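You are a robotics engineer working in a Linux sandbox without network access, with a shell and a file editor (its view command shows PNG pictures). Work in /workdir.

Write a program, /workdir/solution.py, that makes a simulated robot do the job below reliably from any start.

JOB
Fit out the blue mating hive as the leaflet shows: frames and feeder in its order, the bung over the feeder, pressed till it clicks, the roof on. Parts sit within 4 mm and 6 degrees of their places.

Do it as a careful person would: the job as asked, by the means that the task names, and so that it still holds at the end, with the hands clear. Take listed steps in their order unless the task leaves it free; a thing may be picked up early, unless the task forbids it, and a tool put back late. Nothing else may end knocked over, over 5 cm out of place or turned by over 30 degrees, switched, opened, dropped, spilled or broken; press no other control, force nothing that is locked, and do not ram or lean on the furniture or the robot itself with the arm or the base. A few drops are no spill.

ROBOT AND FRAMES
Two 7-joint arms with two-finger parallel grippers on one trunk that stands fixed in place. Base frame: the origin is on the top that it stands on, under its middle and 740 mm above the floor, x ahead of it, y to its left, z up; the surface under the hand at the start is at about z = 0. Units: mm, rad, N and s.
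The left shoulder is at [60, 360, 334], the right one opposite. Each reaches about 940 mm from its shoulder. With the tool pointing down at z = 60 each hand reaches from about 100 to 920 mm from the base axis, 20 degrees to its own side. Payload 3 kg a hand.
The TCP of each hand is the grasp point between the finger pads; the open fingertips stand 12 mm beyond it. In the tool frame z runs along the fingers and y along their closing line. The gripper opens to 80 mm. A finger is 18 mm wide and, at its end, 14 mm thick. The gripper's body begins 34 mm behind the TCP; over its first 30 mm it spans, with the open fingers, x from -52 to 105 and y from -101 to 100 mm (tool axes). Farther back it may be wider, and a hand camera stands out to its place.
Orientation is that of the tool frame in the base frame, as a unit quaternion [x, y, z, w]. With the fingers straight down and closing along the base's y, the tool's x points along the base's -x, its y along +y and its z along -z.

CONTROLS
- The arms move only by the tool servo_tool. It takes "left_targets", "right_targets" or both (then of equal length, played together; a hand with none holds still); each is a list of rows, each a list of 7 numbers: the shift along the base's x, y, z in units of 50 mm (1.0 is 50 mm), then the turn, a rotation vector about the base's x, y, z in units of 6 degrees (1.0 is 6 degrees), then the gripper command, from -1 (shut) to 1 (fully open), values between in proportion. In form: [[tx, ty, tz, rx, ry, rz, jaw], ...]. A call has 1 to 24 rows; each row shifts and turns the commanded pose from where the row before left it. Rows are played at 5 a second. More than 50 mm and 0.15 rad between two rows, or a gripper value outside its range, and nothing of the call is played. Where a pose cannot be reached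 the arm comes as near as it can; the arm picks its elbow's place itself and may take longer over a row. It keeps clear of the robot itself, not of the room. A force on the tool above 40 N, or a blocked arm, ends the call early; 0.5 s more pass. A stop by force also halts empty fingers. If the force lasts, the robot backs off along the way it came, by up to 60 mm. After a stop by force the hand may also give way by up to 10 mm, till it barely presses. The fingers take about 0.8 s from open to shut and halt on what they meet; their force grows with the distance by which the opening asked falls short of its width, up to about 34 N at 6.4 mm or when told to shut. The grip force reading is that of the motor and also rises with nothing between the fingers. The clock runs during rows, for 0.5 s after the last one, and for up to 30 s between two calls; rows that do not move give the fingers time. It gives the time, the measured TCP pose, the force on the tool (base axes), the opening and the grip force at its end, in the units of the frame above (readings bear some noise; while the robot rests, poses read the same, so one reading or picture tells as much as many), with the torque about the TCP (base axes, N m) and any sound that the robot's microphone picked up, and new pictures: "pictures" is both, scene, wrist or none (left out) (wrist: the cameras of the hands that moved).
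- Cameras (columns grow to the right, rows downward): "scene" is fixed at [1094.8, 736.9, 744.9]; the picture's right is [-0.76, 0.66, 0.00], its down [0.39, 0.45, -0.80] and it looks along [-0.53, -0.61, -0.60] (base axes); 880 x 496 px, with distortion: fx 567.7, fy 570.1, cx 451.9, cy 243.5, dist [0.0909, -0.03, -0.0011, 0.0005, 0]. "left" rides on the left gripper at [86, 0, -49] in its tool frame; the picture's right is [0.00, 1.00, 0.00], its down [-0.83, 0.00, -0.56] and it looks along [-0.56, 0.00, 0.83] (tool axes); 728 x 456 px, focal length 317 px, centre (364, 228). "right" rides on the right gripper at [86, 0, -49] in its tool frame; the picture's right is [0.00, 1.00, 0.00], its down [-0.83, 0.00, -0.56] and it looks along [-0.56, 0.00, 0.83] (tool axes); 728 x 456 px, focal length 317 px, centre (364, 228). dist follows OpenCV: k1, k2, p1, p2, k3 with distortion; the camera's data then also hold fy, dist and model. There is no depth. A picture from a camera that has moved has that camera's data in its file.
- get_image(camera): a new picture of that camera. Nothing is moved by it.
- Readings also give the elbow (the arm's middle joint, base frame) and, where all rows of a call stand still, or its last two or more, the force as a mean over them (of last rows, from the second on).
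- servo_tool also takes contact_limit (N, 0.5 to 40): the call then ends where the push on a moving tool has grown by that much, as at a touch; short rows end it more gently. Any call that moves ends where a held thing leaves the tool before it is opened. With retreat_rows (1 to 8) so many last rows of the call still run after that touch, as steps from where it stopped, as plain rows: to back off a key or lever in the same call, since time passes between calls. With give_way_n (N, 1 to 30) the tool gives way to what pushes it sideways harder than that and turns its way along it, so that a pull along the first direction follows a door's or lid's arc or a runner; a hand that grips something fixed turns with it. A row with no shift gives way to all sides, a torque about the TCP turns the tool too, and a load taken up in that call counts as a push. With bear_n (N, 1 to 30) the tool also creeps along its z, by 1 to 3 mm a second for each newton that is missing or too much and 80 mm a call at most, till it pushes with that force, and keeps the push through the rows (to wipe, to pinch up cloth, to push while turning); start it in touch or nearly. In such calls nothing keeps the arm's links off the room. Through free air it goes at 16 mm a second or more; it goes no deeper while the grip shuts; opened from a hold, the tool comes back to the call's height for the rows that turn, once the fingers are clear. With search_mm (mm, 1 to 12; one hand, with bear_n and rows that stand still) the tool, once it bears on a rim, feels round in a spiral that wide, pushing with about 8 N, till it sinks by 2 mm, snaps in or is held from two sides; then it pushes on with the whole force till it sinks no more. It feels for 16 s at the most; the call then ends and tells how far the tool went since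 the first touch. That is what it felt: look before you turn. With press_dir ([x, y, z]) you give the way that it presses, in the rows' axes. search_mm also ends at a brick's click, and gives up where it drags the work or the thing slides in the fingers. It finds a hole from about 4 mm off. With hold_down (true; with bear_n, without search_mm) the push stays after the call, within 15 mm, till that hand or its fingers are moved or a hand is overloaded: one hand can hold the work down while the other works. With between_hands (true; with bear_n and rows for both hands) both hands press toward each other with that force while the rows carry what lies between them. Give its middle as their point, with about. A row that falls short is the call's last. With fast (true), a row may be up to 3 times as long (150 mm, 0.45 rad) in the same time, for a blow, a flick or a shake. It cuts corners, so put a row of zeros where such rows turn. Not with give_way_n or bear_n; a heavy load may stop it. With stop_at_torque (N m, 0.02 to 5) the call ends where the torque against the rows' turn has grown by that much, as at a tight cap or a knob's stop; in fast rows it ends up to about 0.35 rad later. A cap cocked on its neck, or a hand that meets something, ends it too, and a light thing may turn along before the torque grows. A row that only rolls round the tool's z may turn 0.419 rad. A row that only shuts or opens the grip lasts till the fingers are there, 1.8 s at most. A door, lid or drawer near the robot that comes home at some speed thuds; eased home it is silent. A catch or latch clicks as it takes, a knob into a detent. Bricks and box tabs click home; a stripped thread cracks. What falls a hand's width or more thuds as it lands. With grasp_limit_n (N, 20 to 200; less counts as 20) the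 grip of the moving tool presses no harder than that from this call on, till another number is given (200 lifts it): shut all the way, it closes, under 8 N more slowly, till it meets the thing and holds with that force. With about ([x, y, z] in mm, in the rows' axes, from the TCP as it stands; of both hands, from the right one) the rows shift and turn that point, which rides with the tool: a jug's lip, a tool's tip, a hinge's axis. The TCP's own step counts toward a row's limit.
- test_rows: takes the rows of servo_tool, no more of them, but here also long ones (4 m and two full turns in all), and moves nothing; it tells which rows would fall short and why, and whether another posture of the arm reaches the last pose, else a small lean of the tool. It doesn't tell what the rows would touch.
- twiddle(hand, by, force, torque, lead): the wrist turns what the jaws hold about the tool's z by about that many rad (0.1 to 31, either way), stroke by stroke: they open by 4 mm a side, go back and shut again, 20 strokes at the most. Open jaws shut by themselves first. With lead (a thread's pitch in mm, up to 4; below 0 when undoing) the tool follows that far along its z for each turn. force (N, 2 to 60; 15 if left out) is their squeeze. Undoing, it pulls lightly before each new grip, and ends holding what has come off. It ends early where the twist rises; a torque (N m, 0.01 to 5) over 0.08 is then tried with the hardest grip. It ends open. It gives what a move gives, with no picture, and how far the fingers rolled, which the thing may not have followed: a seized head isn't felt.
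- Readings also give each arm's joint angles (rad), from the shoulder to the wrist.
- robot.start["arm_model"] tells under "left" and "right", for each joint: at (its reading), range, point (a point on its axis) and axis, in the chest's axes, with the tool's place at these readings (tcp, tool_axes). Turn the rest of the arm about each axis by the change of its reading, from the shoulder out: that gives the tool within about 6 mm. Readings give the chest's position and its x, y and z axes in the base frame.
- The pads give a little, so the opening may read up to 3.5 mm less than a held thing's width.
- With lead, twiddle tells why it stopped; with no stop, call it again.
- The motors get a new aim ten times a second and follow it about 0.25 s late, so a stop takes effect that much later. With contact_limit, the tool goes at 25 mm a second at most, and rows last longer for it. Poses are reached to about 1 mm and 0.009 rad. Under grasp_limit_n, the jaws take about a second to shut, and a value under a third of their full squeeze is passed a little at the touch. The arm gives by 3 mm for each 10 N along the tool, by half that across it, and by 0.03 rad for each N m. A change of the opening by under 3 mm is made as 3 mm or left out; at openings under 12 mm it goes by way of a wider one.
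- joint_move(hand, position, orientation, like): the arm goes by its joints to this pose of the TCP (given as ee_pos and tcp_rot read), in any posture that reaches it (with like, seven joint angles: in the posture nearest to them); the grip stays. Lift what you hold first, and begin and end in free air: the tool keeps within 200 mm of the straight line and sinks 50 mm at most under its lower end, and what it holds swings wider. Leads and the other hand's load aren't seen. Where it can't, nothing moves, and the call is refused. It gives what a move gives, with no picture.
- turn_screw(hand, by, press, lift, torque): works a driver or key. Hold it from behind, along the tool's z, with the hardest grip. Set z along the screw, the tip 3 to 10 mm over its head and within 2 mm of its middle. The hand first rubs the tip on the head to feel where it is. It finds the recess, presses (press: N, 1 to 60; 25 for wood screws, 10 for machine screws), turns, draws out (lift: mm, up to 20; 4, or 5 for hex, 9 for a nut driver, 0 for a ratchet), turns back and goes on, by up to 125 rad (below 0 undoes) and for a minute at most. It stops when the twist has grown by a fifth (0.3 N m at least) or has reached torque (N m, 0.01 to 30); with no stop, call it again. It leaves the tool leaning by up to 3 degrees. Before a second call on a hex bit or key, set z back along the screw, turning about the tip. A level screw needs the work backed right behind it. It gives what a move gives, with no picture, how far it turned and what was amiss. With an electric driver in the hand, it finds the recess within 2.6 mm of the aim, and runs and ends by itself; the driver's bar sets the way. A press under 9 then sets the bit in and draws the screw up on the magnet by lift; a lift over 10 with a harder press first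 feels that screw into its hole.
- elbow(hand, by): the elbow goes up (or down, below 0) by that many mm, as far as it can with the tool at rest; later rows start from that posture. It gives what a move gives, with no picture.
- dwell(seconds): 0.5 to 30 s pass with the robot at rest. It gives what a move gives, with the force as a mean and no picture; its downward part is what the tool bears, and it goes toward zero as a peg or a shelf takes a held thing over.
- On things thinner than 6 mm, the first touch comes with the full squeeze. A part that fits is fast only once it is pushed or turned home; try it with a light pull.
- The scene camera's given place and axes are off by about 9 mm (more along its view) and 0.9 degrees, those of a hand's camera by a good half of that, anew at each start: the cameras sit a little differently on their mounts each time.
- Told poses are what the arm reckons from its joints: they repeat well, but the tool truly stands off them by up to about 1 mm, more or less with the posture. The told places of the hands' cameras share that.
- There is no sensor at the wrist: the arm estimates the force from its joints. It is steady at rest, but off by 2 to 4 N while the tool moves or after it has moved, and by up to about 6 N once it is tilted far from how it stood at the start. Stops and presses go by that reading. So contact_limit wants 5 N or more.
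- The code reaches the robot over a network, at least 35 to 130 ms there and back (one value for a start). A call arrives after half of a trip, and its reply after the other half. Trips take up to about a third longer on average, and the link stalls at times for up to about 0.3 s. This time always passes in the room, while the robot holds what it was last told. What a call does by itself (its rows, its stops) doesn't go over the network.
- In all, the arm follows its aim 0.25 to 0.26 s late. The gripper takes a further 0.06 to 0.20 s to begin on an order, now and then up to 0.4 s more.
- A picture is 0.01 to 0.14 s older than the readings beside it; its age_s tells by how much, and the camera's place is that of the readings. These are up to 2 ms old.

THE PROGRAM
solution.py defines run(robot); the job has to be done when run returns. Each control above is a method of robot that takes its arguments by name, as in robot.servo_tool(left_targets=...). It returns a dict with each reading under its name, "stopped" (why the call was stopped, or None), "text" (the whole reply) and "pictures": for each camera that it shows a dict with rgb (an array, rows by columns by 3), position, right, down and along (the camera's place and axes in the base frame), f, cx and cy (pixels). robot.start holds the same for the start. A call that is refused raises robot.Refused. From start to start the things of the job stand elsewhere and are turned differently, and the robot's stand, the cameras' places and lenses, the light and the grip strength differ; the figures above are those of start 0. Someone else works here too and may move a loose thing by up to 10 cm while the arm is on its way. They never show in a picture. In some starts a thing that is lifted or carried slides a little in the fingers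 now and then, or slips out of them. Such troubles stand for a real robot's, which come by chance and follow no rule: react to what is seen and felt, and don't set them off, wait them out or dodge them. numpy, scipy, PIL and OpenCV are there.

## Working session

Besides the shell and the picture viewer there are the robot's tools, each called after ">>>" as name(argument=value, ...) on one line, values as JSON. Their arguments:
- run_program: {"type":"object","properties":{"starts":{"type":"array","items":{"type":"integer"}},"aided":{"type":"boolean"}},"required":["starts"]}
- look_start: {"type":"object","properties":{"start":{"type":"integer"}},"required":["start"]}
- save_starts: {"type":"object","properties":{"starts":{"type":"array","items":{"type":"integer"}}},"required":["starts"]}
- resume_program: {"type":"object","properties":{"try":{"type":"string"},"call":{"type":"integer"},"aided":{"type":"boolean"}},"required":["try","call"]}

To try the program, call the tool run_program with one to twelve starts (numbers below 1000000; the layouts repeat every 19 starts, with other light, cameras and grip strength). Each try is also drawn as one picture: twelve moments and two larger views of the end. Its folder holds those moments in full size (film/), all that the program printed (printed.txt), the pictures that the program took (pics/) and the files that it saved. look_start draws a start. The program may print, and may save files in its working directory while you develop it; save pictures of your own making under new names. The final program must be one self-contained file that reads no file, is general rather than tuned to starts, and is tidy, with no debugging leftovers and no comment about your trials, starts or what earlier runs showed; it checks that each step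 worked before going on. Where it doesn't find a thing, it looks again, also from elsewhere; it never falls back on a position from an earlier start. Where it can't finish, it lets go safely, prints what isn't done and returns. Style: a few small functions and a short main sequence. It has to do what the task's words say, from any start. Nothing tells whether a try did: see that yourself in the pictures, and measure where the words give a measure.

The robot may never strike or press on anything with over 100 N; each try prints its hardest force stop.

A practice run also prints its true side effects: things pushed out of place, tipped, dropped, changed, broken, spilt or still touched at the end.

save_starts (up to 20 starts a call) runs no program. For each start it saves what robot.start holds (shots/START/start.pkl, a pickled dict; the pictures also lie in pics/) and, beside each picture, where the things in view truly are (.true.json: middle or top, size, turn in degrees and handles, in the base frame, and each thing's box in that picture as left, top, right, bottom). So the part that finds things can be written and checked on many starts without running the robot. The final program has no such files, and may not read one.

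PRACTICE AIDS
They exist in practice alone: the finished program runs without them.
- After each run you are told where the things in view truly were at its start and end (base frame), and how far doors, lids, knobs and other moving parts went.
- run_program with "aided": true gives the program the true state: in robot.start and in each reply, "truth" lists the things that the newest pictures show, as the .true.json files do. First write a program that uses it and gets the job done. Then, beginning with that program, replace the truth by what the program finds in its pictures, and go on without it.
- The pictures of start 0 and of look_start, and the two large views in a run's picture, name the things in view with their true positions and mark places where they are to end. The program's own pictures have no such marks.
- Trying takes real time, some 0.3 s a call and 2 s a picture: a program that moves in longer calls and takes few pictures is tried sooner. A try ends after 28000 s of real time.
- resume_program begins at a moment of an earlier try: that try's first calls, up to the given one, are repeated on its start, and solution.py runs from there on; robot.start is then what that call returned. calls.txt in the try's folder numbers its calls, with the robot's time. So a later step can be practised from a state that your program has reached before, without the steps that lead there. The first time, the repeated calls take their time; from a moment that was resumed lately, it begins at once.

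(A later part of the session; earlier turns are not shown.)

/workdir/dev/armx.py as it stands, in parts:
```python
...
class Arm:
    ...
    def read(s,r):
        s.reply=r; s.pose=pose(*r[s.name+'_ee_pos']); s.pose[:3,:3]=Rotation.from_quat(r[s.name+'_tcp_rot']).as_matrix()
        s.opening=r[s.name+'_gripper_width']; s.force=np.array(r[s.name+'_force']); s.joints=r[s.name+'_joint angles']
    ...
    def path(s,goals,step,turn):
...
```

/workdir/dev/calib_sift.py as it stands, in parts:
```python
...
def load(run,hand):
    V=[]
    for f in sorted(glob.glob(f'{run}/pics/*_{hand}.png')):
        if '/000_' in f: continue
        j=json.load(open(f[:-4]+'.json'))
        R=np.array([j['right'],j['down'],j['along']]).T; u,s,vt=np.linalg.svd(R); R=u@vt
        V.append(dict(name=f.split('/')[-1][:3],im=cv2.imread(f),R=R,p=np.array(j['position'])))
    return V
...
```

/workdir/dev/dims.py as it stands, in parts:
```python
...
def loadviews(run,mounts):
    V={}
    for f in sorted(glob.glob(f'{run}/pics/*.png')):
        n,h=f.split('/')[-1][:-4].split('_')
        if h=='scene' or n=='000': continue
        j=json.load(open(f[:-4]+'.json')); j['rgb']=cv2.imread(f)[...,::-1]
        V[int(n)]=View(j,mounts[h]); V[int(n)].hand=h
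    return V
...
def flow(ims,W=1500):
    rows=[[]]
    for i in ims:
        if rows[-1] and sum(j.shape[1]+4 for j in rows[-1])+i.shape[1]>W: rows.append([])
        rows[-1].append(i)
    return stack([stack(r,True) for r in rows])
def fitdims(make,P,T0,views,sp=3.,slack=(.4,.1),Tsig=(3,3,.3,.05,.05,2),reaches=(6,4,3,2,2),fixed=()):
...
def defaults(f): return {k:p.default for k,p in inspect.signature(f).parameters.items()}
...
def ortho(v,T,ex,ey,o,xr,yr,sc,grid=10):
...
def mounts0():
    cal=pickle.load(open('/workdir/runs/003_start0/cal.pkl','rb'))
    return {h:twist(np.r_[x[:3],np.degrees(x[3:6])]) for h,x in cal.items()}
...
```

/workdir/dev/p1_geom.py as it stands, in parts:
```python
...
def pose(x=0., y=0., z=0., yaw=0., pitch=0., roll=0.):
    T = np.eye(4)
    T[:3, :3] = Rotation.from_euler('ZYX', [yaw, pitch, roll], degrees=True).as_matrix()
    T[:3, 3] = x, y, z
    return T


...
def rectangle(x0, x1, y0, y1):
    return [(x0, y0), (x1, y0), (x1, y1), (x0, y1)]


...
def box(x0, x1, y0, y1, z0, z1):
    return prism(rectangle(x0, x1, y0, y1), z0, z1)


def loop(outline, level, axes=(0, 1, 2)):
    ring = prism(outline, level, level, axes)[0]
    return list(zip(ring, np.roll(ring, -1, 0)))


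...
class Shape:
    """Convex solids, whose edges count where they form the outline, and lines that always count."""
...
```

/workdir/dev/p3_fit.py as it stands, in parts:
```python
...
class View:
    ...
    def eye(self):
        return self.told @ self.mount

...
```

View /workdir/v/s.png

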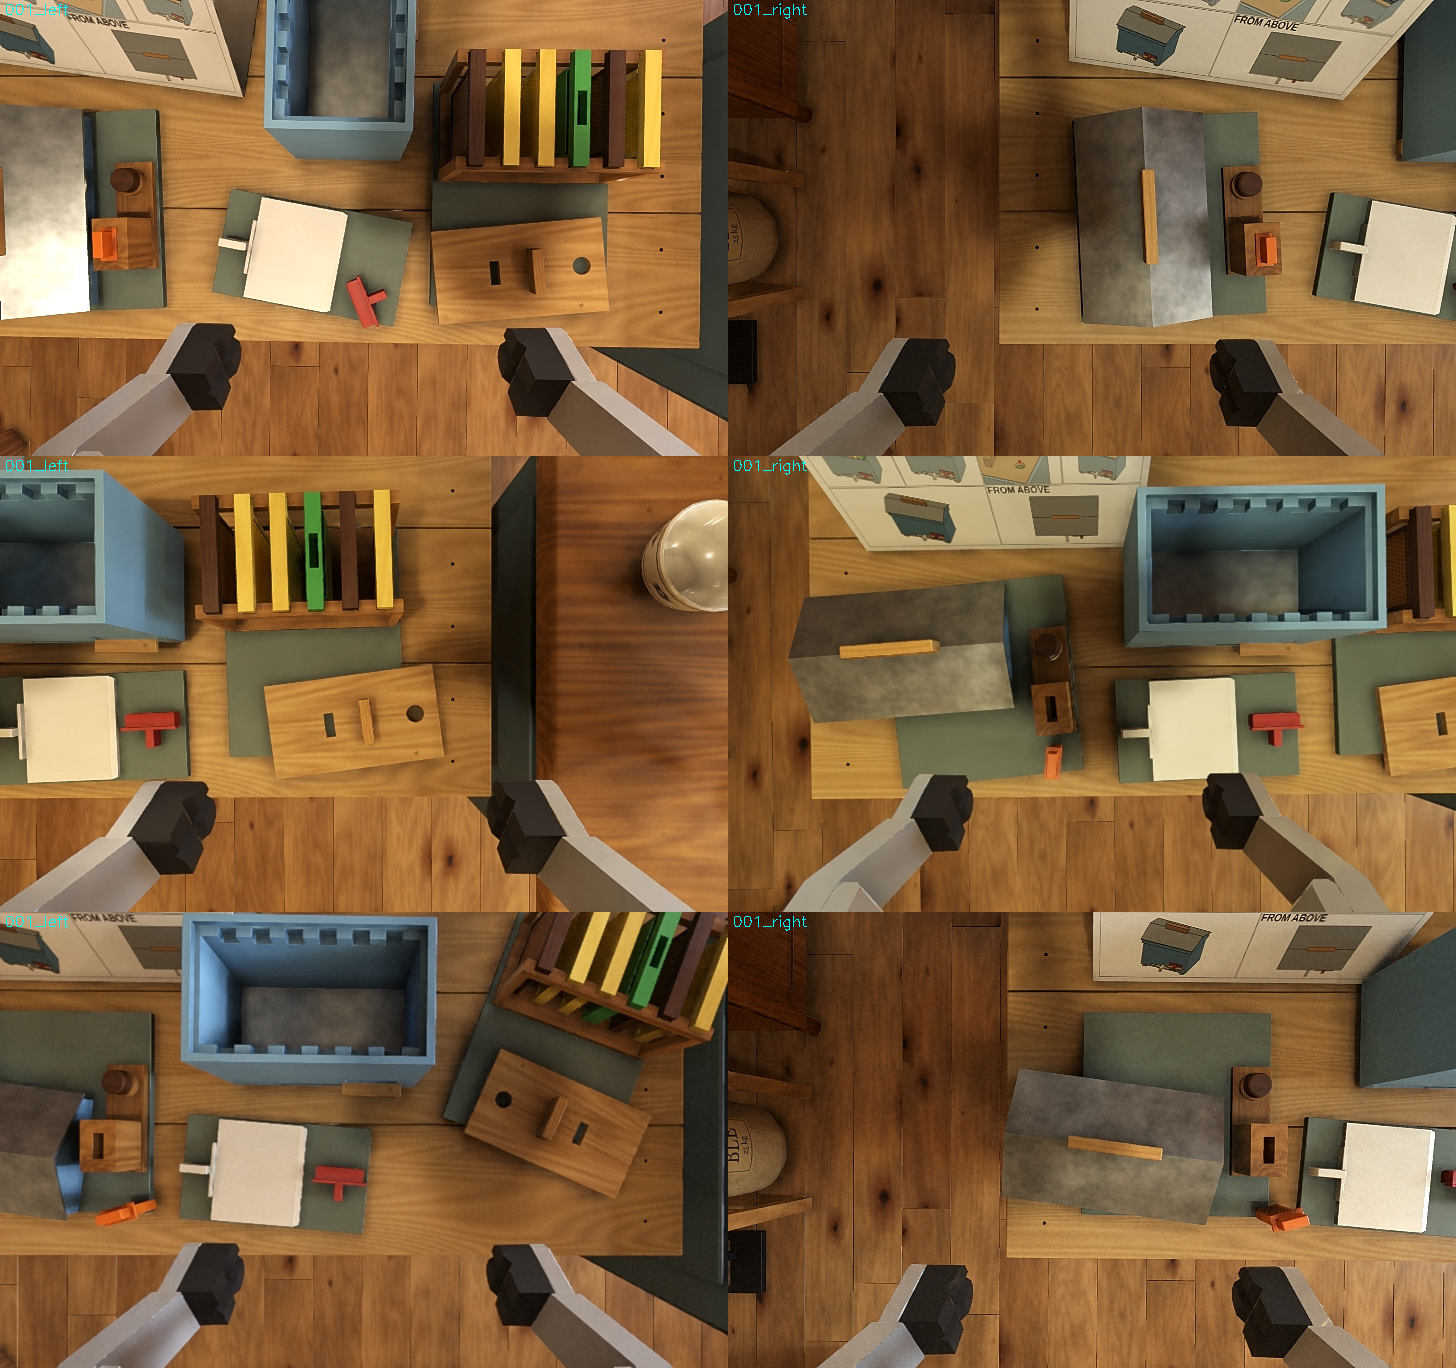

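```bash
cd /workdir; cat runs/004_start0/printed.txt | cut -c1-220 | grep -v 'pic real' | head -70; python3 -c "
import pickle,numpy as np
d=pickle.load(open('shots/0/start.pkl','rb'))
print(d.keys())
for h in ('left','right'):
    m=d['arm_model'][h]
    print(h, m if not isinstance(m,dict) else {k:v for k,v in m.items()})
"
```

```text
r  [ 560.2 -130.7  329.6] [0. 0. 0.] err [ 0.2 -0.7 -0.4  0.   0.   0. ] f [-0.3 -0.9 -0.3] w 79.9 0.3 q7 0.431 t 1.4 real 5.5  
l  [519.7 135.9 430.8] [-89.9 -49.8   0.1] err [-0.3  0.5  0.6  0.2 -0.   0.1] f [ 0.6  2.2 -1.2] w 79.9 0.0 q7 -1.733 t 5.6 real 13.7  
r  [ 560.  -130.7  329.5] [90.1  0.1  0.2] err [ 0.  -0.7 -0.5 -0.1  0.2  0.1] f [ 2.2  1.7 -0.8] w 20.2 0.2 q7 -1.141 t 8.7 real 7.6  
r  [620.9 100.5 329.3] [90.6  0.1  0.1] err [ 0.2 -0.3 -0.7 -0.1  0.1 -0.5] f [ 1.  -0.7 -0.8] w 30.2 0.0 q7 -0.784 t 11.0 real 5.9  
r  [621.1 100.9  54.9] [91.2  0.   0. ] err [ 0.4  0.1  0.9 -0.  -0.   0.1] f [ 0.6 -0.5  2.7] w 30.2 0.0 q7 -0.538 t 13.6 real 9.0  
r  [620.1 101.   24.2] [91.3  0.1  0.1] err [-0.6  0.2  0.2 -0.1  0.1  0.2] f [ 1.7  0.6 -0.3] w 30.2 0.1 q7 -0.534 t 14.8 real 4.7  
r shut [620.1 100.8  24.2] [91.3 -0.   0.2] err [-0.6 -0.   0.2 -0.   0.2  0.2] f [ 1.5  0.3 -0.2] w 11.3 34.0 q7 -0.534 t 15.9 real 6.7  
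r lift [621.  100.7  84.6] [91.2  0.1  0.1] err [ 0.3 -0.1  0.6 -0.1  0.1  0.1] f [ 1.   0.2 -0.8] w 11.3 34.2 q7 -0.55 t 17.3 real 10.1  
r  [620.4  99.9 330.7] [91.2  0.1  0.1] err [-0.3 -0.9  0.7 -0.1  0.1  0.1] f [1.9 0.5 0.4] w 11.3 34.5 q7 -0.648 t 19.1 real 15.4  
r  [ 559.7 -130.2  329.8] [90.2 -0.2 -0.2] err [-0.3 -0.2 -0.2  0.2 -0.2  0.2] f [ 0.3  0.5 -0.5] w 11.3 34.1 q7 -1.122 t 20.9 real 10.4  
r  [ 559.6 -130.5  329.8] [ 0.3 -0.2 -0.1] err [-0.4 -0.5 -0.2 -0.1 -0.2  0.3] f [ 1.1 -3.  -0.5] w 11.3 33.5 q7 0.443 t 24.1 real 15.7  
r  [ 559.8 -130.5  329.7] [-89.7  -0.2  -0. ] err [-0.2 -0.5 -0.3 -0.2  0.   0.3] f [ 0.6 -0.5  0.9] w 11.3 33.8 q7 2.012 t 27.1 real 10.6  
r  [621.5 100.5  54.4] [90.8 -0.2 -0.3] err [ 0.8 -0.3  0.4  0.2 -0.3 -0.3] f [1.  0.2 1.4] w 11.3 34.0 q7 -0.428 t 34.0 real 41.0  
r down [621.7 100.3  24.4] [90.8 -0.1 -0.2] err [ 1.  -0.5 -0.1  0.1 -0.2 -0.3] f [3.1 0.8 0.4] w 11.3 33.9 q7 -0.431 t 35.6 real 11.4  
r  [621.7 100.3  24.3] [91.3 -0.1 -0.2] err [ 1.  -0.5 -0.2  0.1 -0.2  0.2] f [ 1.3  1.4 -1.5] w 30.2 0.0 q7 -0.44 t 36.8 real 5.1  
r  [621.  100.5 274.7] [91.5 -0.1 -0.2] err [ 0.3 -0.3  0.7  0.1 -0.2  0.4] f [ 2.5  0.4 -0.1] w 30.2 0.0 q7 -0.508 t 38.7 real 6.5  
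r  [ 489.8 -192.7  330.2] [179.9   0.2  -0. ] err [ 1.3 -0.4  0.2 -0.  -0.2 -0.1] f [ 1.5 -0.4 -0.3] w 50.2 0.0 q7 -2.019 t 41.6 real 13.2  
r  [ 494.5 -190.5  120.2] [-179.9   -0.2   -2.2] err [ 6.   1.8 47.2  2.2  0.2  0.1] f [1.2 0.5 1.2] w 50.2 0.0 q7 -1.934 t 43.4 real 8.5 stopped in row 6 (right hand): the force on the tool passed its limit at 85 N (the
r  [ 498.1 -189.8  118. ] [179.4  -0.4  -5.4] err [ 9.6  2.5 75.   5.4  0.3 -0.6] f [ 2.  -2.9  5.5] w 50.2 0.0 q7 -1.95 t 44.7 real 9.8 stopped in row 4 (right hand): the force on the tool passed its limit at 50 N (the 
r shut [ 496.6 -188.8  116.2] [179.8  -0.   -4.7] err [-1.5  1.  -1.8 -0.7 -0.4  0.3] f [ 0.4 -0.2  1. ] w 0.0 24.7 q7 -1.941 t 45.9 real 4.0  
r lift [ 490.  -193.   103.8] [179.4  -0.5  -0.5] err [ 1.5 -0.7  0.8  0.5  0.5 -0.6] f [ 8.1 -0.8  4. ] w 0.0 24.9 q7 -1.904 t 46.9 real 4.4  
r  [ 486.4 -192.   328.4] [-179.4    0.2    0.6] err [-2.1  0.3 -1.6 -0.6 -0.2  0.6] f [ 0.6 -1.4  0.9] w 0.0 25.2 q7 -2.025 t 48.4 real 9.4  
r  [ 558.5 -128.7  348.8] [90.4  0.2  0.7] err [-1.5  1.3 -1.2 -0.2  0.7  0.4] f [ 1.9 -0.2  0.1] w 0.0 24.9 q7 -0.654 t 51.4 real 9.1  
r  [ 487.1 -190.2  120.9] [-179.4   -0.     0.3] err [-1.4  2.1 47.9 -0.3 -0.   0.6] f [ 1.6 -0.4  0.9] w 4.7 0.0 q7 -1.918 t 55.6 real 20.7 stopped in row 17 (right hand): the force on the tool passed its limit at 40 N 
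r down [ 490.7 -192.4   55.1] [179.4  -0.5  -0.5] err [ 2.2 -0.1 11.6  0.5  0.5 -0.6] f [ 1.7 -4.8 28.9] w 0.4 0.9 q7 -1.876 t 58.8 real 26.9  
r  [ 490.3 -192.3   55.3] [179.3  -0.5  -0.5] err [ 1.8  0.  11.8  0.5  0.5 -0.7] f [0.5 0.6 0.9] w 50.4 0.0 q7 -1.874 t 60.9 real 14.8  
r  [ 488.2 -193.3  293.2] [-179.8    0.2    0.1] err [-0.3 -1.   0.2 -0.1 -0.2  0.2] f [2.2 1.  1.3] w 50.4 0.1 q7 -2.016 t 62.7 real 5.8  
r  [ 627.4 -199.2  330.8] [94.9  0.1  0.4] err [-0.1 -0.4  0.8 -0.1  0.4 -0.1] f [1.5 0.2 0.6] w 26.5 0.0 q7 -0.857 t 65.5 real 10.4  
r  [ 627.7 -199.2  110.7] [95.2 -0.   0.3] err [ 0.2 -0.4  0.7 -0.   0.3  0.2] f [1.6 0.6 0.6] w 26.5 0.1 q7 -0.724 t 67.0 real 6.1  
r  [ 627.4 -199.5   80.8] [95.2 -0.   0.3] err [-0.1 -0.7  0.8 -0.   0.3  0.2] f [ 2.2 -2.6  1.5] w 26.5 0.1 q7 -0.709 t 68.2 real 6.1  
r shut [ 627.4 -199.5   80.9] [95.2 -0.   0.3] err [-0.1 -0.7  0.9 -0.   0.3  0.2] f [ 2.1 -2.3  1.6] w 12.2 34.0 q7 -0.709 t 69.4 real 5.4  
r lift [ 627.7 -199.8  140.7] [95.1 -0.   0.3] err [ 0.2 -1.   0.7 -0.   0.3  0.1] f [ 1.3 -0.4  1.2] w 12.2 33.9 q7 -0.747 t 70.8 real 6.8  
r  [ 627.5 -199.7  331.2] [95.2 -0.   0.3] err [ 0.  -0.9  1.2 -0.   0.3  0.2] f [-0.3 -1.2  0.8] w 12.2 33.5 q7 -0.864 t 72.2 real 7.7  
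r  [ 560.3 -131.3  350.3] [90.3 -0.1  0.2] err [ 0.3 -1.3  0.3  0.1  0.2  0.3] f [ 1.4 -0.5  0.2] w 12.2 34.9 q7 -0.639 t 73.6 real 6.8  
r  [ 560.5 -131.1  350.5] [0.2 0.1 0.3] err [ 0.5 -1.1  0.5  0.3  0.1  0.2] f [ 0.7 -0.4  0.6] w 12.2 33.9 q7 0.681 t 76.8 real 15.4  
r  [ 627.  -199.6  110.2] [95.5  0.   0. ] err [-0.5 -0.8  0.2 -0.  -0.   0.5] f [-0.1 -2.6  0.7] w 12.2 34.1 q7 -0.731 t 80.8 real 27.4  
r down [ 627.2 -199.3   81. ] [95.4  0.1  0.1] err [-0.3 -0.5  0.5 -0.1  0.1  0.4] f [ 0.7 -2.7  1.7] w 12.2 34.0 q7 -0.714 t 82.4 real 8.8  
r  [ 627.2 -199.3   80.9] [95.4  0.1  0.1] err [-0.3 -0.5  0.4 -0.1  0.1  0.4] f [ 0.8 -2.6  1.4] w 26.3 0.0 q7 -0.714 t 83.4 real 5.6  
r  [ 626.9 -199.2  331.2] [95.4  0.1  0.1] err [-0.6 -0.4  1.2 -0.1  0.1  0.4] f [ 0.7 -1.1  0. ] w 26.3 0.2 q7 -0.873 t 85.3 real 6.3  
r  [ 534.6 -439.7  330.3] [104.5  -0.    0.3] err [-0.6 -0.8  0.3 -0.   0.3  0.2] f [1.2 1.6 0.3] w 36.4 0.0 q7 -1.311 t 87.3 real 5.0  
r  [ 534.5 -439.1  112.5] [104.5  -0.    0.3] err [-0.7 -0.2  0.5 -0.   0.3  0.2] f [ 1.2 -1.2  1.2] w 36.4 0.0 q7 -1.173 t 88.9 real 3.4  
r  [ 535.2 -439.6   82.5] [104.5  -0.    0.3] err [ 0.  -0.7  0.5 -0.   0.3  0.2] f [ 1.2 -0.5  1.4] w 36.4 0.0 q7 -1.15 t 90.0 real 3.9  
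r shut [ 535.1 -439.6   82.6] [104.5  -0.    0.2] err [-0.1 -0.7  0.6 -0.   0.2  0.2] f [ 1.2 -1.2  1.5] w 15.8 34.2 q7 -1.15 t 91.2 real 4.8  
r lift [ 534.7 -439.6  142.7] [104.5  -0.    0.3] err [-0.5 -0.7  0.7 -0.   0.3  0.2] f [ 1.3  1.5 -0.2] w 15.8 34.5 q7 -1.199 t 92.6 real 7.5  
r  [ 534.2 -439.5  330.8] [104.5   0.    0.4] err [-1.  -0.6  0.8 -0.1  0.4  0.2] f [ 1.   2.3 -6. ] w 15.8 34.1 q7 -1.309 t 94.0 real 7.5  
r  [ 559.5 -129.6  450.2] [0.5 0.2 0.1] err [-0.5  0.4  0.2  0.1  0.2  0.5] f [ 1.5 -1.3 -2.8] w 15.8 33.7 q7 0.518 t 97.5 real 24.0  
r  [ 534.6 -439.5  111.9] [104.5  -0.1   0.1] err [-0.6 -0.6 -0.1  0.1  0.1  0.2] f [ 1.6  0.8 -3.2] w 15.8 34.3 q7 -1.173 t 101.9 real 28.7  
r down [ 535.1 -439.5   83.4] [104.5  -0.1   0.2] err [-0.1 -0.6  0.9  0.1  0.3  0.2] f [ 0.8  0.6 -4.3] w 15.8 34.3 q7 -1.152 t 103.5 real 9.4  
r  [ 535.1 -439.6   83.3] [104.5  -0.1   0.2] err [-0.1 -0.7  0.8  0.1  0.3  0.2] f [ 2.   0.2 -0.7] w 35.8 0.0 q7 -1.152 t 104.5 real 4.5  
r  [ 534.8 -439.7  332.4] [104.5  -0.1   0.1] err [-0.4 -0.8  0.4  0.1  0.1  0.2] f [ 0.9 -0.5 -0.3] w 35.8 0.0 q7 -1.311 t 106.3 real 4.4  
l  [449.6 329.8 351.4] [0.1 0.1 0.1] err [-0.4 -0.2  1.4  0.1  0.1  0.1] f [0.8 2.1 0.6] w 79.9 0.2 q7 -0.016 t 110.3 real 10.9  
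l  [429.4 294.  148.6] [7.6 0.3 0.1] err [-0.9  0.2  0.6  0.1  0.4 -0.2] f [-0.8  4.9  0.9] w 25.7 0.1 q7 0.234 t 111.9 real 7.5  
l  [430.3 294.  119.2] [7.6 0.2 0.1] err [ 0.   0.2  1.2  0.1  0.2 -0.2] f [0.5 2.1 0.2] w 25.7 0.0 q7 0.283 t 113.0 real 4.9  
l  [430.1 293.9 119.3] [7.6 0.2 0.1] err [-0.2  0.1  1.3  0.1  0.2 -0.2] f [0.5 2.  0.1] w 17.1 34.2 q7 0.281 t 114.0 real 3.6  
l  [429.9 293.3 239. ] [7.6 0.2 0. ] err [-0.4 -0.5  1.  -0.   0.2 -0.2] f [-1.   1.7 -1.9] w 17.1 33.8 q7 0.176 t 116.3 real 13.3  
l  [519.9 129.9 401.2] [0.  0.3 0.1] err [-0.1 -0.1  1.2  0.1  0.3  0. ] f [-2.8  3.2 -1.4] w 17.1 34.2 q7 0.401 t 118.3 real 14.1  
r  [ 519.4 -105.8  407.7] [ 90.1 -49.8   0.1] err [-0.6 -0.2  0.5 -0.2  0.   0.1] f [ 1.9 -2.7 -1.3] w 35.8 0.0 q7 -0.782 t 120.8 real 12.7  
l  [519.9 129.7 401.3] [-89.8   0.1   0.2] err [-0.1 -0.3  1.3  0.1 -0.2  0.2] f [-0.1  2.8 -1.1] w 17.1 34.0 q7 -1.148 t 124.0 real 15.0  
time_s: 124.0
left_ee_pos: [519.9, 129.7, 401.3]
left_tcp_rot: [0.706, 0.708, 0.002, 0.001]
left_force: [-0.1, 2.8, -1.1]
left_ft_torque: [-0.12, -0.09, -0.11]
left_gripper_width: 17.1
left_grip_force: 34.0
left_joint angles: [0.066, -0.155, 0.377, 2.054, 0.058, 1.229, -1.148]
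left_elbow: [85.0, 328.0, 658.1]
right_ee_pos: [519.3, -105.7, 407.8]
right_tcp_rot: [0.641, -0.641, -0.298, -0.298]
right_force: [1.9, -2.5, -1.1]
dict_keys(['stopped', 'text', 'time_s', 'left_ee_pos', 'left_tcp_rot', 'left_force', 'left_ft_torque', 'left_gripper_width', 'left_grip_force', 'left_joint angles', 'left_elbow', 'right_ee_pos', 'right_tcp_rot', 'right_force', 'right_ft_torque', 'right_gripper_width', 'right_grip_force', 'right_joint angles', 'right_elbow', 'chest position', 'chest axes', 'pictures', 'arm_model'])
left {'at': [-0.10332, -0.15603, 0.0014, 2.28987, 0.00035, 1.0074, -0.10175], 'range': [[-2.86234, 2.86234], [-1.72788, 1.72788], [-2.86234, 2.86234], [0.10472, 3.03687], [-2.86234, 2.86234], [-0.57596, 3.12414], [-3.64774, 2.07694]], 'point': [[60.0, 360.0, 0.0], [60.0, 360.0, 0.0], [11.2, 354.9, 312.2], [92.3, 363.2, 325.0], [459.1, 400.8, 189.8], [459.1, 400.8, 189.8], [546.6, 409.8, 82.8]], 'axis': [[0.0, 0.0, -1.0], [-0.1032, 0.9947, 0.0], [0.1545, 0.016, -0.9879], [-0.1018, 0.9948, 0.0002], [-0.8412, -0.0862, 0.5339], [-0.102, 0.9948, 0.0], [-0.0003, 0.0, 1.0]], 'slides': [False, False, False, False, False, False, False], 'tcp': [546.7, 409.8, -17.2], 'tool_axes': [[-1.0, -0.0003, -0.0003], [-0.0003, 1.0, 0.0], [0.0003, 0.0, -1.0]]}
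right {'at': [0.54419, -0.1042, 0.08692, 2.05216, 0.00925, 1.19276, 0.62814], 'range': [[-2.86234, 2.86234], [-1.72788, 1.72788], [-2.86234, 2.86234], [0.10472, 3.03687], [-2.86234, 2.86234], [-0.57596, 3.12414], [-3.64774, 2.07694]], 'point': [[60.0, -360.0, 0.0], [60.0, -360.0, 0.0], [31.9, -377.0, 314.3], [98.1, -328.6, 322.9], [411.3, -100.6, 258.0], [411.3, -100.6, 258.0], [482.6, -49.0, 151.0]], 'axis': [[0.0, 0.0, 1.0], [-0.5177, 0.8555, 0.0], [-0.089, -0.0538, 0.9946], [-0.5896, 0.8076, -0.009], [0.7527, 0.5454, -0.3686], [-0.5869, 0.8097, -0.0004], [0.0006, 0.0, -1.0]], 'slides': [False, False, False, False, False, False, False], 'tcp': [482.7, -49.0, 51.0], 'tool_axes': [[-1.0, 0.001, -0.0006], [0.001, 1.0, 0.0], [0.0006, 0.0, -1.0]]}
```

```bash
cd /workdir; cat runs/005_start5/printed.txt | cut -c1-420 | head -60; cat shots/5/pics/000_scene.true.json | python3 -c "
import json,sys
for t in json.load(sys.stdin)['things']: print(t)"
```

```text
clock 1798473767.4362352
None 2.4
l  [449.5 559.7 399.9] [-45.   -0.    0.3] err [-0.5 -0.3 -0.1  0.2 -0.2 -0. ] f [ 0.4 -0.4 -0.1] w 80.2 0.0 q7 -1.213 t 4.2 real 4.3  
r  [344.1 239.9 338.4] [41.5 30.5  0.3] err [ 19.4 -46.    4.8  -0.2   0.5  -3.7] f [-0.3 -1.9 -1.1] w 80.2 0.0 q7 0.466 t 7.0 real 9.4  
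r  [346.8 165.8 332. ] [106.8  10.4   1.1] err [ 19.6 -46.2   4.4  -0.7   0.9  -3.4] f [ 0.9  1.2 -0.1] w 80.2 0.1 q7 -0.656 t 9.3 real 10.2  
r  [445.1 221.5 308.2] [176.8  -4.8   2. ] err [ 19.2 -46.5   4.1  -2.   -0.2  -3. ] f [-0.1 -1.7  0. ] w 80.2 0.1 q7 -1.979 t 11.3 real 6.9  
r  [ 498.9 -396.   404.7] [86.8 -0.3  1.8] err [ 18.9 -46.    4.7   0.3   1.8  -3.2] f [-0.1  0.7 -0.4] w 80.2 0.0 q7 -1.607 t 13.4 real 7.0  
l  [324.5 250.5 333.4] [-45.   30.    0.1] err [-0.2  0.4 -0.2  0.1 -0.  -0.1] f [ 2.4 -1.3  0.7] w 80.2 0.0 q7 -0.492 t 15.1 real 7.1  
l  [327.3 323.9 327.5] [-110.2   10.    -0.1] err [ 0.1 -0.1 -0.1  0.1  0.1 -0.2] f [ 0.9 -0.3  0.8] w 80.2 0.1 q7 -1.644 t 17.1 real 7.6  
l  [426.  268.3 303.9] [179.9  -5.    0.2] err [ 0.1  0.3 -0.2 -0.2  0.  -0.1] f [-0.1 -0.4  0.6] w 80.2 0.1 q7 -2.772 t 19.1 real 6.5  
{'stopped': None, 'text': 'left hand would fall short: row 1, 2 (row 1: joint 2, 7 at its end (1 is at the shoulder); short by 17.0 mm and 0.349 rad; another posture of the arm reaches the last pose)', 'left hand would fall short': 'row 1, 2 (row 1: joint 2, 7 at its end (1 is at the shoulder); short by 17.0 mm and 0.349 rad; another posture of the arm reaches the last pose)', 'truth': [{'name': 'hive body', 'centre'
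l  [306.  198.9 219.2] [-0.8 -0.  -0.2] err [ 0.3 -1.1  1.2 -0.2  0.   0.2] f [1.3 0.4 1.2] w 50.2 0.0 q7 0.264 t 24.5 real 12.9  
l  [306.2 199.1 129.4] [-1.1  0.1 -0.2] err [ 0.5 -0.9  1.4 -0.2  0.1 -0.1] f [ 1.6 -1.   1.4] w 50.2 0.1 q7 0.18 t 26.3 real 6.9  
l shut [306.  199.4 129.5] [-1.   0.1 -0. ] err [ 0.3 -0.6  1.5  0.   0.1 -0. ] f [ 0.6 -1.3  1.3] w 20.1 34.5 q7 0.187 t 27.5 real 4.5  
l lift [305.7 200.1 259.6] [-1.   0.1 -0.2] err [ 0.   0.1  1.6 -0.2  0.1 -0. ] f [ 1.2 -0.9 -8.4] w 20.1 35.6 q7 0.206 t 29.9 real 16.2  
time_s: 29.9
left_ee_pos: [305.7, 200.1, 259.6]
left_tcp_rot: [0.009, 1.0, -0.002, -0.001]
left_force: [1.2, -0.9, -8.4]
left_mean force: [0.58, -0.79, -8.0]
left_ft_torque: [-0.54, 0.13, -0.03]
left_gripper_width: 20.1
left_grip_force: 35.6
left_joint angles: [0.098, -0.841, 0.524, 2.92, 0.452, 1.038, 0.206]
left_elbow: [-131.0, 337.0, 597.9]
right_ee_pos: [499.1, -396.1, 404.5]
right_tcp_rot: [-0.688, 0.726, 0.01, -0.012]
right_force: [0.3, -0.7, -1.6]
right_mean force: [0.36, -0.68, -1.69]
right_ft_torque: [0.12, -0.11, -0.01]
right_gripper_width: 80.2
right_grip_force: 0.0
right_joint angles: [-0.115, -0.351, 0.03, 2.248, 0.007, 1.276, -1.606]
right_elbow: [28.8, -354.1, 659.0]
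left joints allow a turn about the tool's z of: [5.061, -2.269]
chest position: [-0.1, -0.1, 333.9]
chest axes: [[1.0, 0.0, -0.0001], [0.0, 1.0, -0.0001], [0.0001, 0.0001, 1.0]]
l  [326.8 233.6 259.4] [-89.8   0.2   0.1] err [-0.2 -1.4  1.4  0.2 -0.1  0.2] f [ 1.7 -1.  -8. ] w 20.1 34.5 q7 -1.204 t 33.7 real 20.2  
l  [326.6 233.9 154. ] [-89.6  -0.2  -0. ] err [-0.4 -1.1  1.  -0.2  0.   0.4] f [ 1.2  0.6 -6.9] w 20.1 34.7 q7 -1.41 t 35.5 real 8.6  
l  [327.9 232.4 133.4] [-89.4   0.1   0.6] err [ 0.9 -2.6  5.4  0.1 -0.6  0.6] f [ 2.3 -1.9 -0.9] w 20.1 35.0 q7 -1.44 t 37.1 real 12.2  
l  [327.8 232.2 132.9] [-89.6   0.3   0.5] err [ 0.8 -2.8  4.9  0.3 -0.5  0.4] f [ 0.4 -0.7  0.1] w 50.2 0.0 q7 -1.436 t 38.8 real 6.1  
l  [326.3 234.  279.2] [-90.2  -0.1   0.1] err [-0.7 -1.   1.2 -0.1 -0.1 -0.2] f [ 0.9 -0.3  0.9] w 50.2 0.2 q7 -1.449 t 40.2 real 6.2  
clock 1798473934.6807797
{'name': 'hive body', 'centre': [307.0, 277.0, 79.0], 'size': [268.0, 174.0, 157.0], 'yaw': 179.0, 'tilt': 0, 'foot_top_z': [0.0, 157.0], 'box': [459, 168, 550, 281]}
{'name': 'floor slide', 'centre': [580.0, 168.0, 21.0], 'size': [151.0, 176.0, 22.0], 'yaw': -10.0, 'tilt': 0, 'foot_top_z': [10.0, 32.0], 'box': [393, 260, 465, 317]}
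{'name': 'entrance block', 'centre': [647.0, 302.0, 20.0], 'size': [78.0, 49.0, 20.0], 'yaw': -157.0, 'tilt': 0, 'foot_top_z': [10.0, 30.0], 'box': [437, 308, 458, 334]}
{'name': 'yellow wax frame', 'centre': [401.0, 504.0, 69.0], 'size': [18.0, 134.0, 94.0], 'yaw': 90.0, 'tilt': 0, 'foot_top_z': [22.0, 116.0], 'box': [550, 257, 583, 310]}
{'name': 'brown comb frame', 'centre': [400.0, 424.0, 69.0], 'size': [18.0, 134.0, 94.0], 'yaw': 90.0, 'tilt': 0, 'foot_top_z': [22.0, 116.0], 'box': [525, 243, 557, 296]}
{'name': 'brown comb frame', 'centre': [401.0, 584.0, 69.0], 'size': [18.0, 134.0, 94.0], 'yaw': 90.0, 'tilt': 0, 'foot_top_z': [22.0, 116.0], 'box': [578, 270, 611, 325]}
{'name': 'yellow wax frame', 'centre': [402.0, 624.0, 69.0], 'size': [18.0, 134.0, 94.0], 'yaw': 90.0, 'tilt': 0, 'foot_top_z': [22.0, 116.0], 'box': [591, 277, 625, 332]}
{'name': 'yellow wax frame', 'centre': [401.0, 464.0, 69.0], 'size': [18.0, 134.0, 94.0], 'yaw': 90.0, 'tilt': 0, 'foot_top_z': [22.0, 116.0], 'box': [537, 250, 570, 303]}
{'name': 'frame feeder', 'centre': [401.0, 544.0, 69.0], 'size': [24.0, 134.0, 94.0], 'yaw': 90.0, 'tilt': 0, 'foot_top_z': [22.0, 116.0], 'box': [563, 264, 596, 318]}
{'name': 'crown board', 'centre': [603.0, 520.0, 24.0], 'size': [248.0, 137.0, 28.0], 'yaw': 96.0, 'tilt': 0, 'foot_top_z': [10.0, 38.0], 'box': [473, 313, 586, 397]}
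{'name': 'queen cage', 'centre': [568.0, -49.0, 50.0], 'size': [22.0, 44.0, 72.0], 'yaw': 93.0, 'tilt': 0, 'foot_top_z': [14.0, 86.0], 'box': [357, 225, 372, 240]}
{'name': 'hive roof', 'centre': [526.0, -203.0, 49.0], 'size': [292.0, 184.0, 78.0], 'yaw': -177.0, 'tilt': 0, 'foot_top_z': [10.0, 88.0], 'box': [277, 172, 389, 258]}
{'name': 'cork bung', 'centre': [478.0, -54.0, 32.0], 'size': [34.0, 34.0, 22.0], 'yaw': 93.0, 'tilt': 0, 'foot_top_z': [21.0, 43.0], 'box': [378, 217, 390, 229]}
{'name': 'right hive board', 'centre': [491.0, 523.0, 54.0], 'size': [260.0, 336.0, 108.0], 'yaw': 90.0, 'tilt': 0, 'foot_top_z': [0.0, 108.0], 'box': [475, 243, 630, 400]}
{'name': 'front hive board', 'centre': [588.0, 213.0, 5.0], 'size': [280.0, 160.0, 10.0], 'yaw': 80.0, 'tilt': 0, 'foot_top_z': [0.0, 10.0], 'box': [379, 252, 493, 343]}
{'name': 'left hive board', 'centre': [523.0, -159.0, 33.0], 'size': [280.0, 304.0, 66.0], 'yaw': 93.0, 'tilt': 0, 'foot_top_z': [0.0, 66.0], 'box': [277, 197, 414, 277]}
```

```bash
cd /workdir; cat runs/003_start0/pics/003_right.json; echo; cat > /tmp/a.py <<'E'
exec(open('/workdir/dev/dims.py').read())
E
cat > v/m1.py <<'E'
import sys; sys.path.insert(0,'dev')
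from dims import *
V=loadviews('runs/003_start0',mounts0())
for k,v in V.items(): print(k,v.hand[0],v.eye[:3,3].round(0),v.eye[:3,2].round(2),end=' | ')
ims,P,H=fitdims(hive,defaults(hive),pose(401,-5,0,90.4),[V[i] for i in [3,6,8,11,15,18,20,27,37]])
ims=[ortho(V[i],H,X,Y,(0,0,149),(-140,140),(-85,85),2.6) for i in (3,6,8,11)]
cv2.imwrite('v/a.png',flow(ims))
E
python3 v/m1.py
```

```text
{"position": [408.1, -5.4, 399.9], "right": [0.0003, 1.0, 0.0051], "down": [1.0, -0.0003, 0.0059], "along": [0.0059, 0.0051, -1.0], "f": 317.0, "cx": 364.0, "cy": 228.0, "age_s": 0.042}
3 r [410.  -1. 387.] [ 0.  0. -1.] | 6 r [294.  -1. 362.] [ 0.41 -0.01 -0.91] | 8 r [405. -97. 372.] [ 0.01  0.32 -0.95] | 11 r [526. -10. 363.] [-0.41  0.   -0.91] | 15 r [679.  14. 176.] [-0.81  0.01 -0.59] | 18 r [623.  54. 136.] [-0.8   0.   -0.59] | 20 r [622. -36. 135.] [-0.81  0.01 -0.58] | 25 r [683. -48. 209.] [-0.41  0.01 -0.91] | 27 r [ 596. -157.  193.] [-0.    0.56 -0.83] | 30 r [551. -38. 221.] [ 0.24 -0.01 -0.97] | 32 r [557. 119. 164.] [ 0.41 -0.   -0.91] | 35 r [615.  28. 152.] [ 0.01  0.56 -0.83] | 37 r [707. 110. 150.] [-0.56  0.   -0.83] | 42 r [ 698. -203.  188.] [-0.56 -0.   -0.83] | 45 r [ 594. -295.  188.] [ 0.01  0.56 -0.83] | 47 r [ 530. -193.  202.] [ 0.41 -0.01 -0.91] | 50 r [ 483. -259.  193.] [ 0.01  0.41 -0.91] | 52 r [ 592. -196.  197.] [-0.56  0.01 -0.83] | 57 r [ 695. -442.  288.] [-0.56 -0.   -0.83] | 59 r [ 532. -599.  288.] [ 0.01  0.56 -0.83] | 62 r [ 491. -434.  334.] [ 0.16 -0.   -0.99] | 68 r [ 464. -306.  349.] [-0.75  0.01 -0.66] | 70 r [ 320. -156.  334.] [-0.76  0.   -0.66] | 74 l [408. 317. 367.] [ 0.06  0.01 -1.  ] | 76 l [278. 317. 321.] [ 0.55  0.   -0.83] | 79 l [431. 465. 321.] [ 0.01 -0.56 -0.83] | 81 l [614. 309. 272.] [-0.69 -0.   -0.72] | 84 l [710.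 438. 264.] [-0.4  -0.01 -0.92] | 86 l [606. 550. 264.] [ 0.   -0.4  -0.92] | 89 l [535. 445. 279.] [ 0.24  0.   -0.97] | hive {'hx': 133.9, 'hy': 77.8, 'top': 157.3, 'ix': 124.5, 'iy': 69.3, 'bot': 12.0, 'sx': 76.1, 's0': 20.2, 's1': 29.5, 'e0': 34.6, 'e1': 105.8, 'ez0': 42.0, 'ez1': 61.6, 'l0': 28.5, 'l1': 112.2, 'ly': 95.2, 'lz0': 38.1, 'lz1': 43.8} pose [ 4.015e+02 -5.300e+00  1.000e-01] 90.31 med 0.16 inl 2555 / 2633
   slack max [0.12 0.24 0.25 0.1  0.05 0.04]
```

View /workdir/v/a.png

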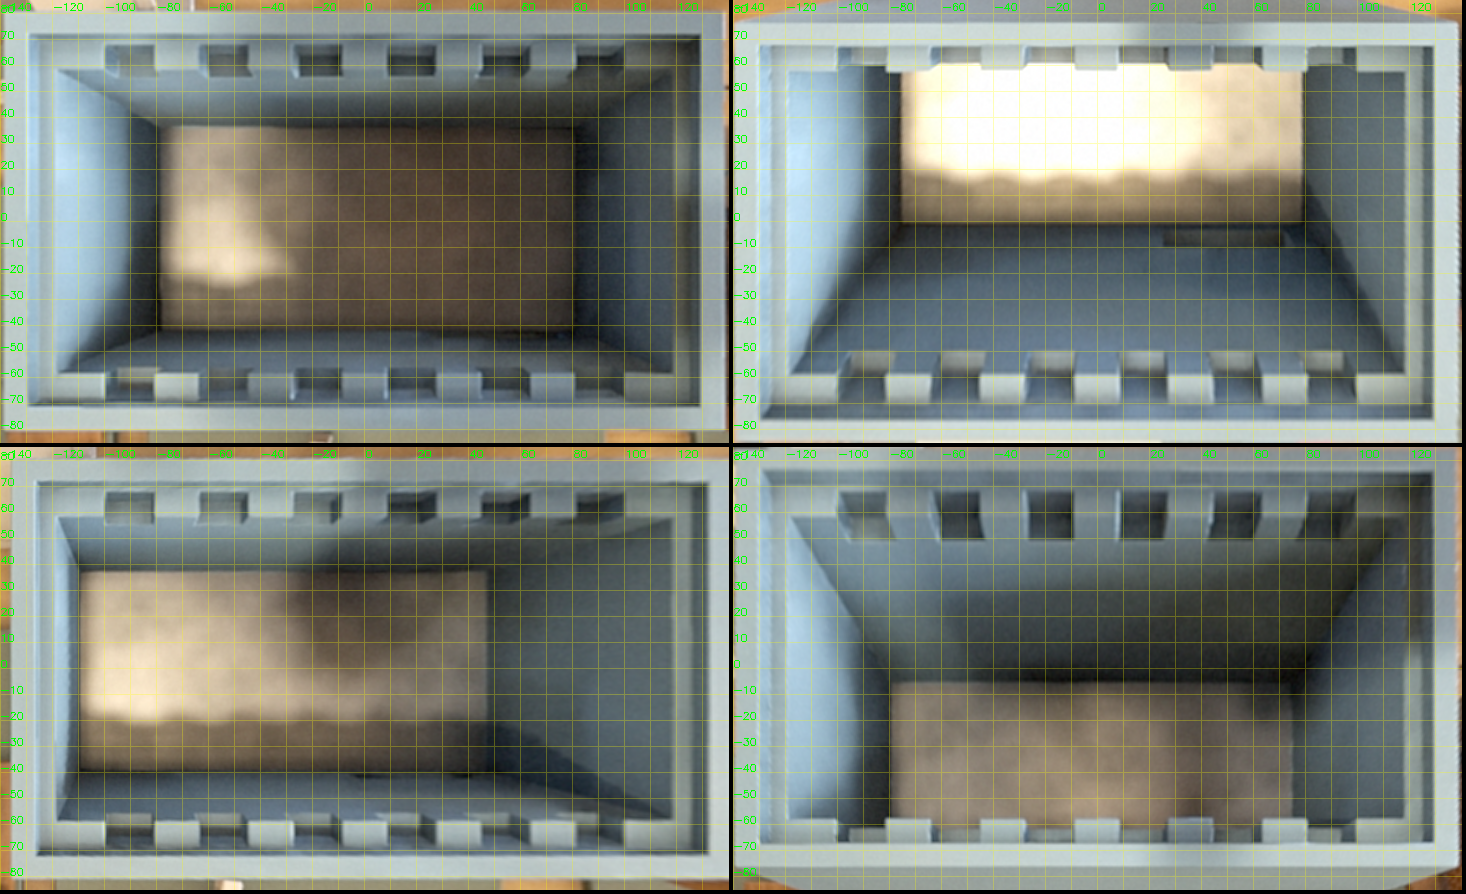

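```bash
cd /workdir; cat > v/m1.py <<'E'
import sys; sys.path.insert(0,'dev')
from dims import *
V=loadviews('runs/003_start0',mounts0())
def stand(bx=21,b0=-22,b1=62,bz=21,kx=27,k0=62,k1=118,kz=66,sx=7,sy=17.5,sc=90):
    return Shape([box(b0,b1,-bx,bx,10,bz),box(k0,k1,-kx,kx,10,kz)],loop(rectangle(k0,k1,-kx,kx),kz)+loop(rectangle(sc-sy,sc+sy,-sx,sx),kz),None,3)
S=pose(488.3,-191.3,0,0)
ims=[ortho(V[i],S,X,Y,(0,0,z),(-40,140),(-50,50),3.5) for i,z in ((47,66),(52,21),(50,21),(52,66))]
F=pose(425,334,0,98)
ims+=[ortho(V[i],F,X,Y,(0,0,z),(-165,125),(-100,100),2.3) for i,z in ((74,108),(74,116))]
cv2.imwrite('v/a.png',flow(ims))
E
python3 v/m1.py
```

```text
(no output)
```

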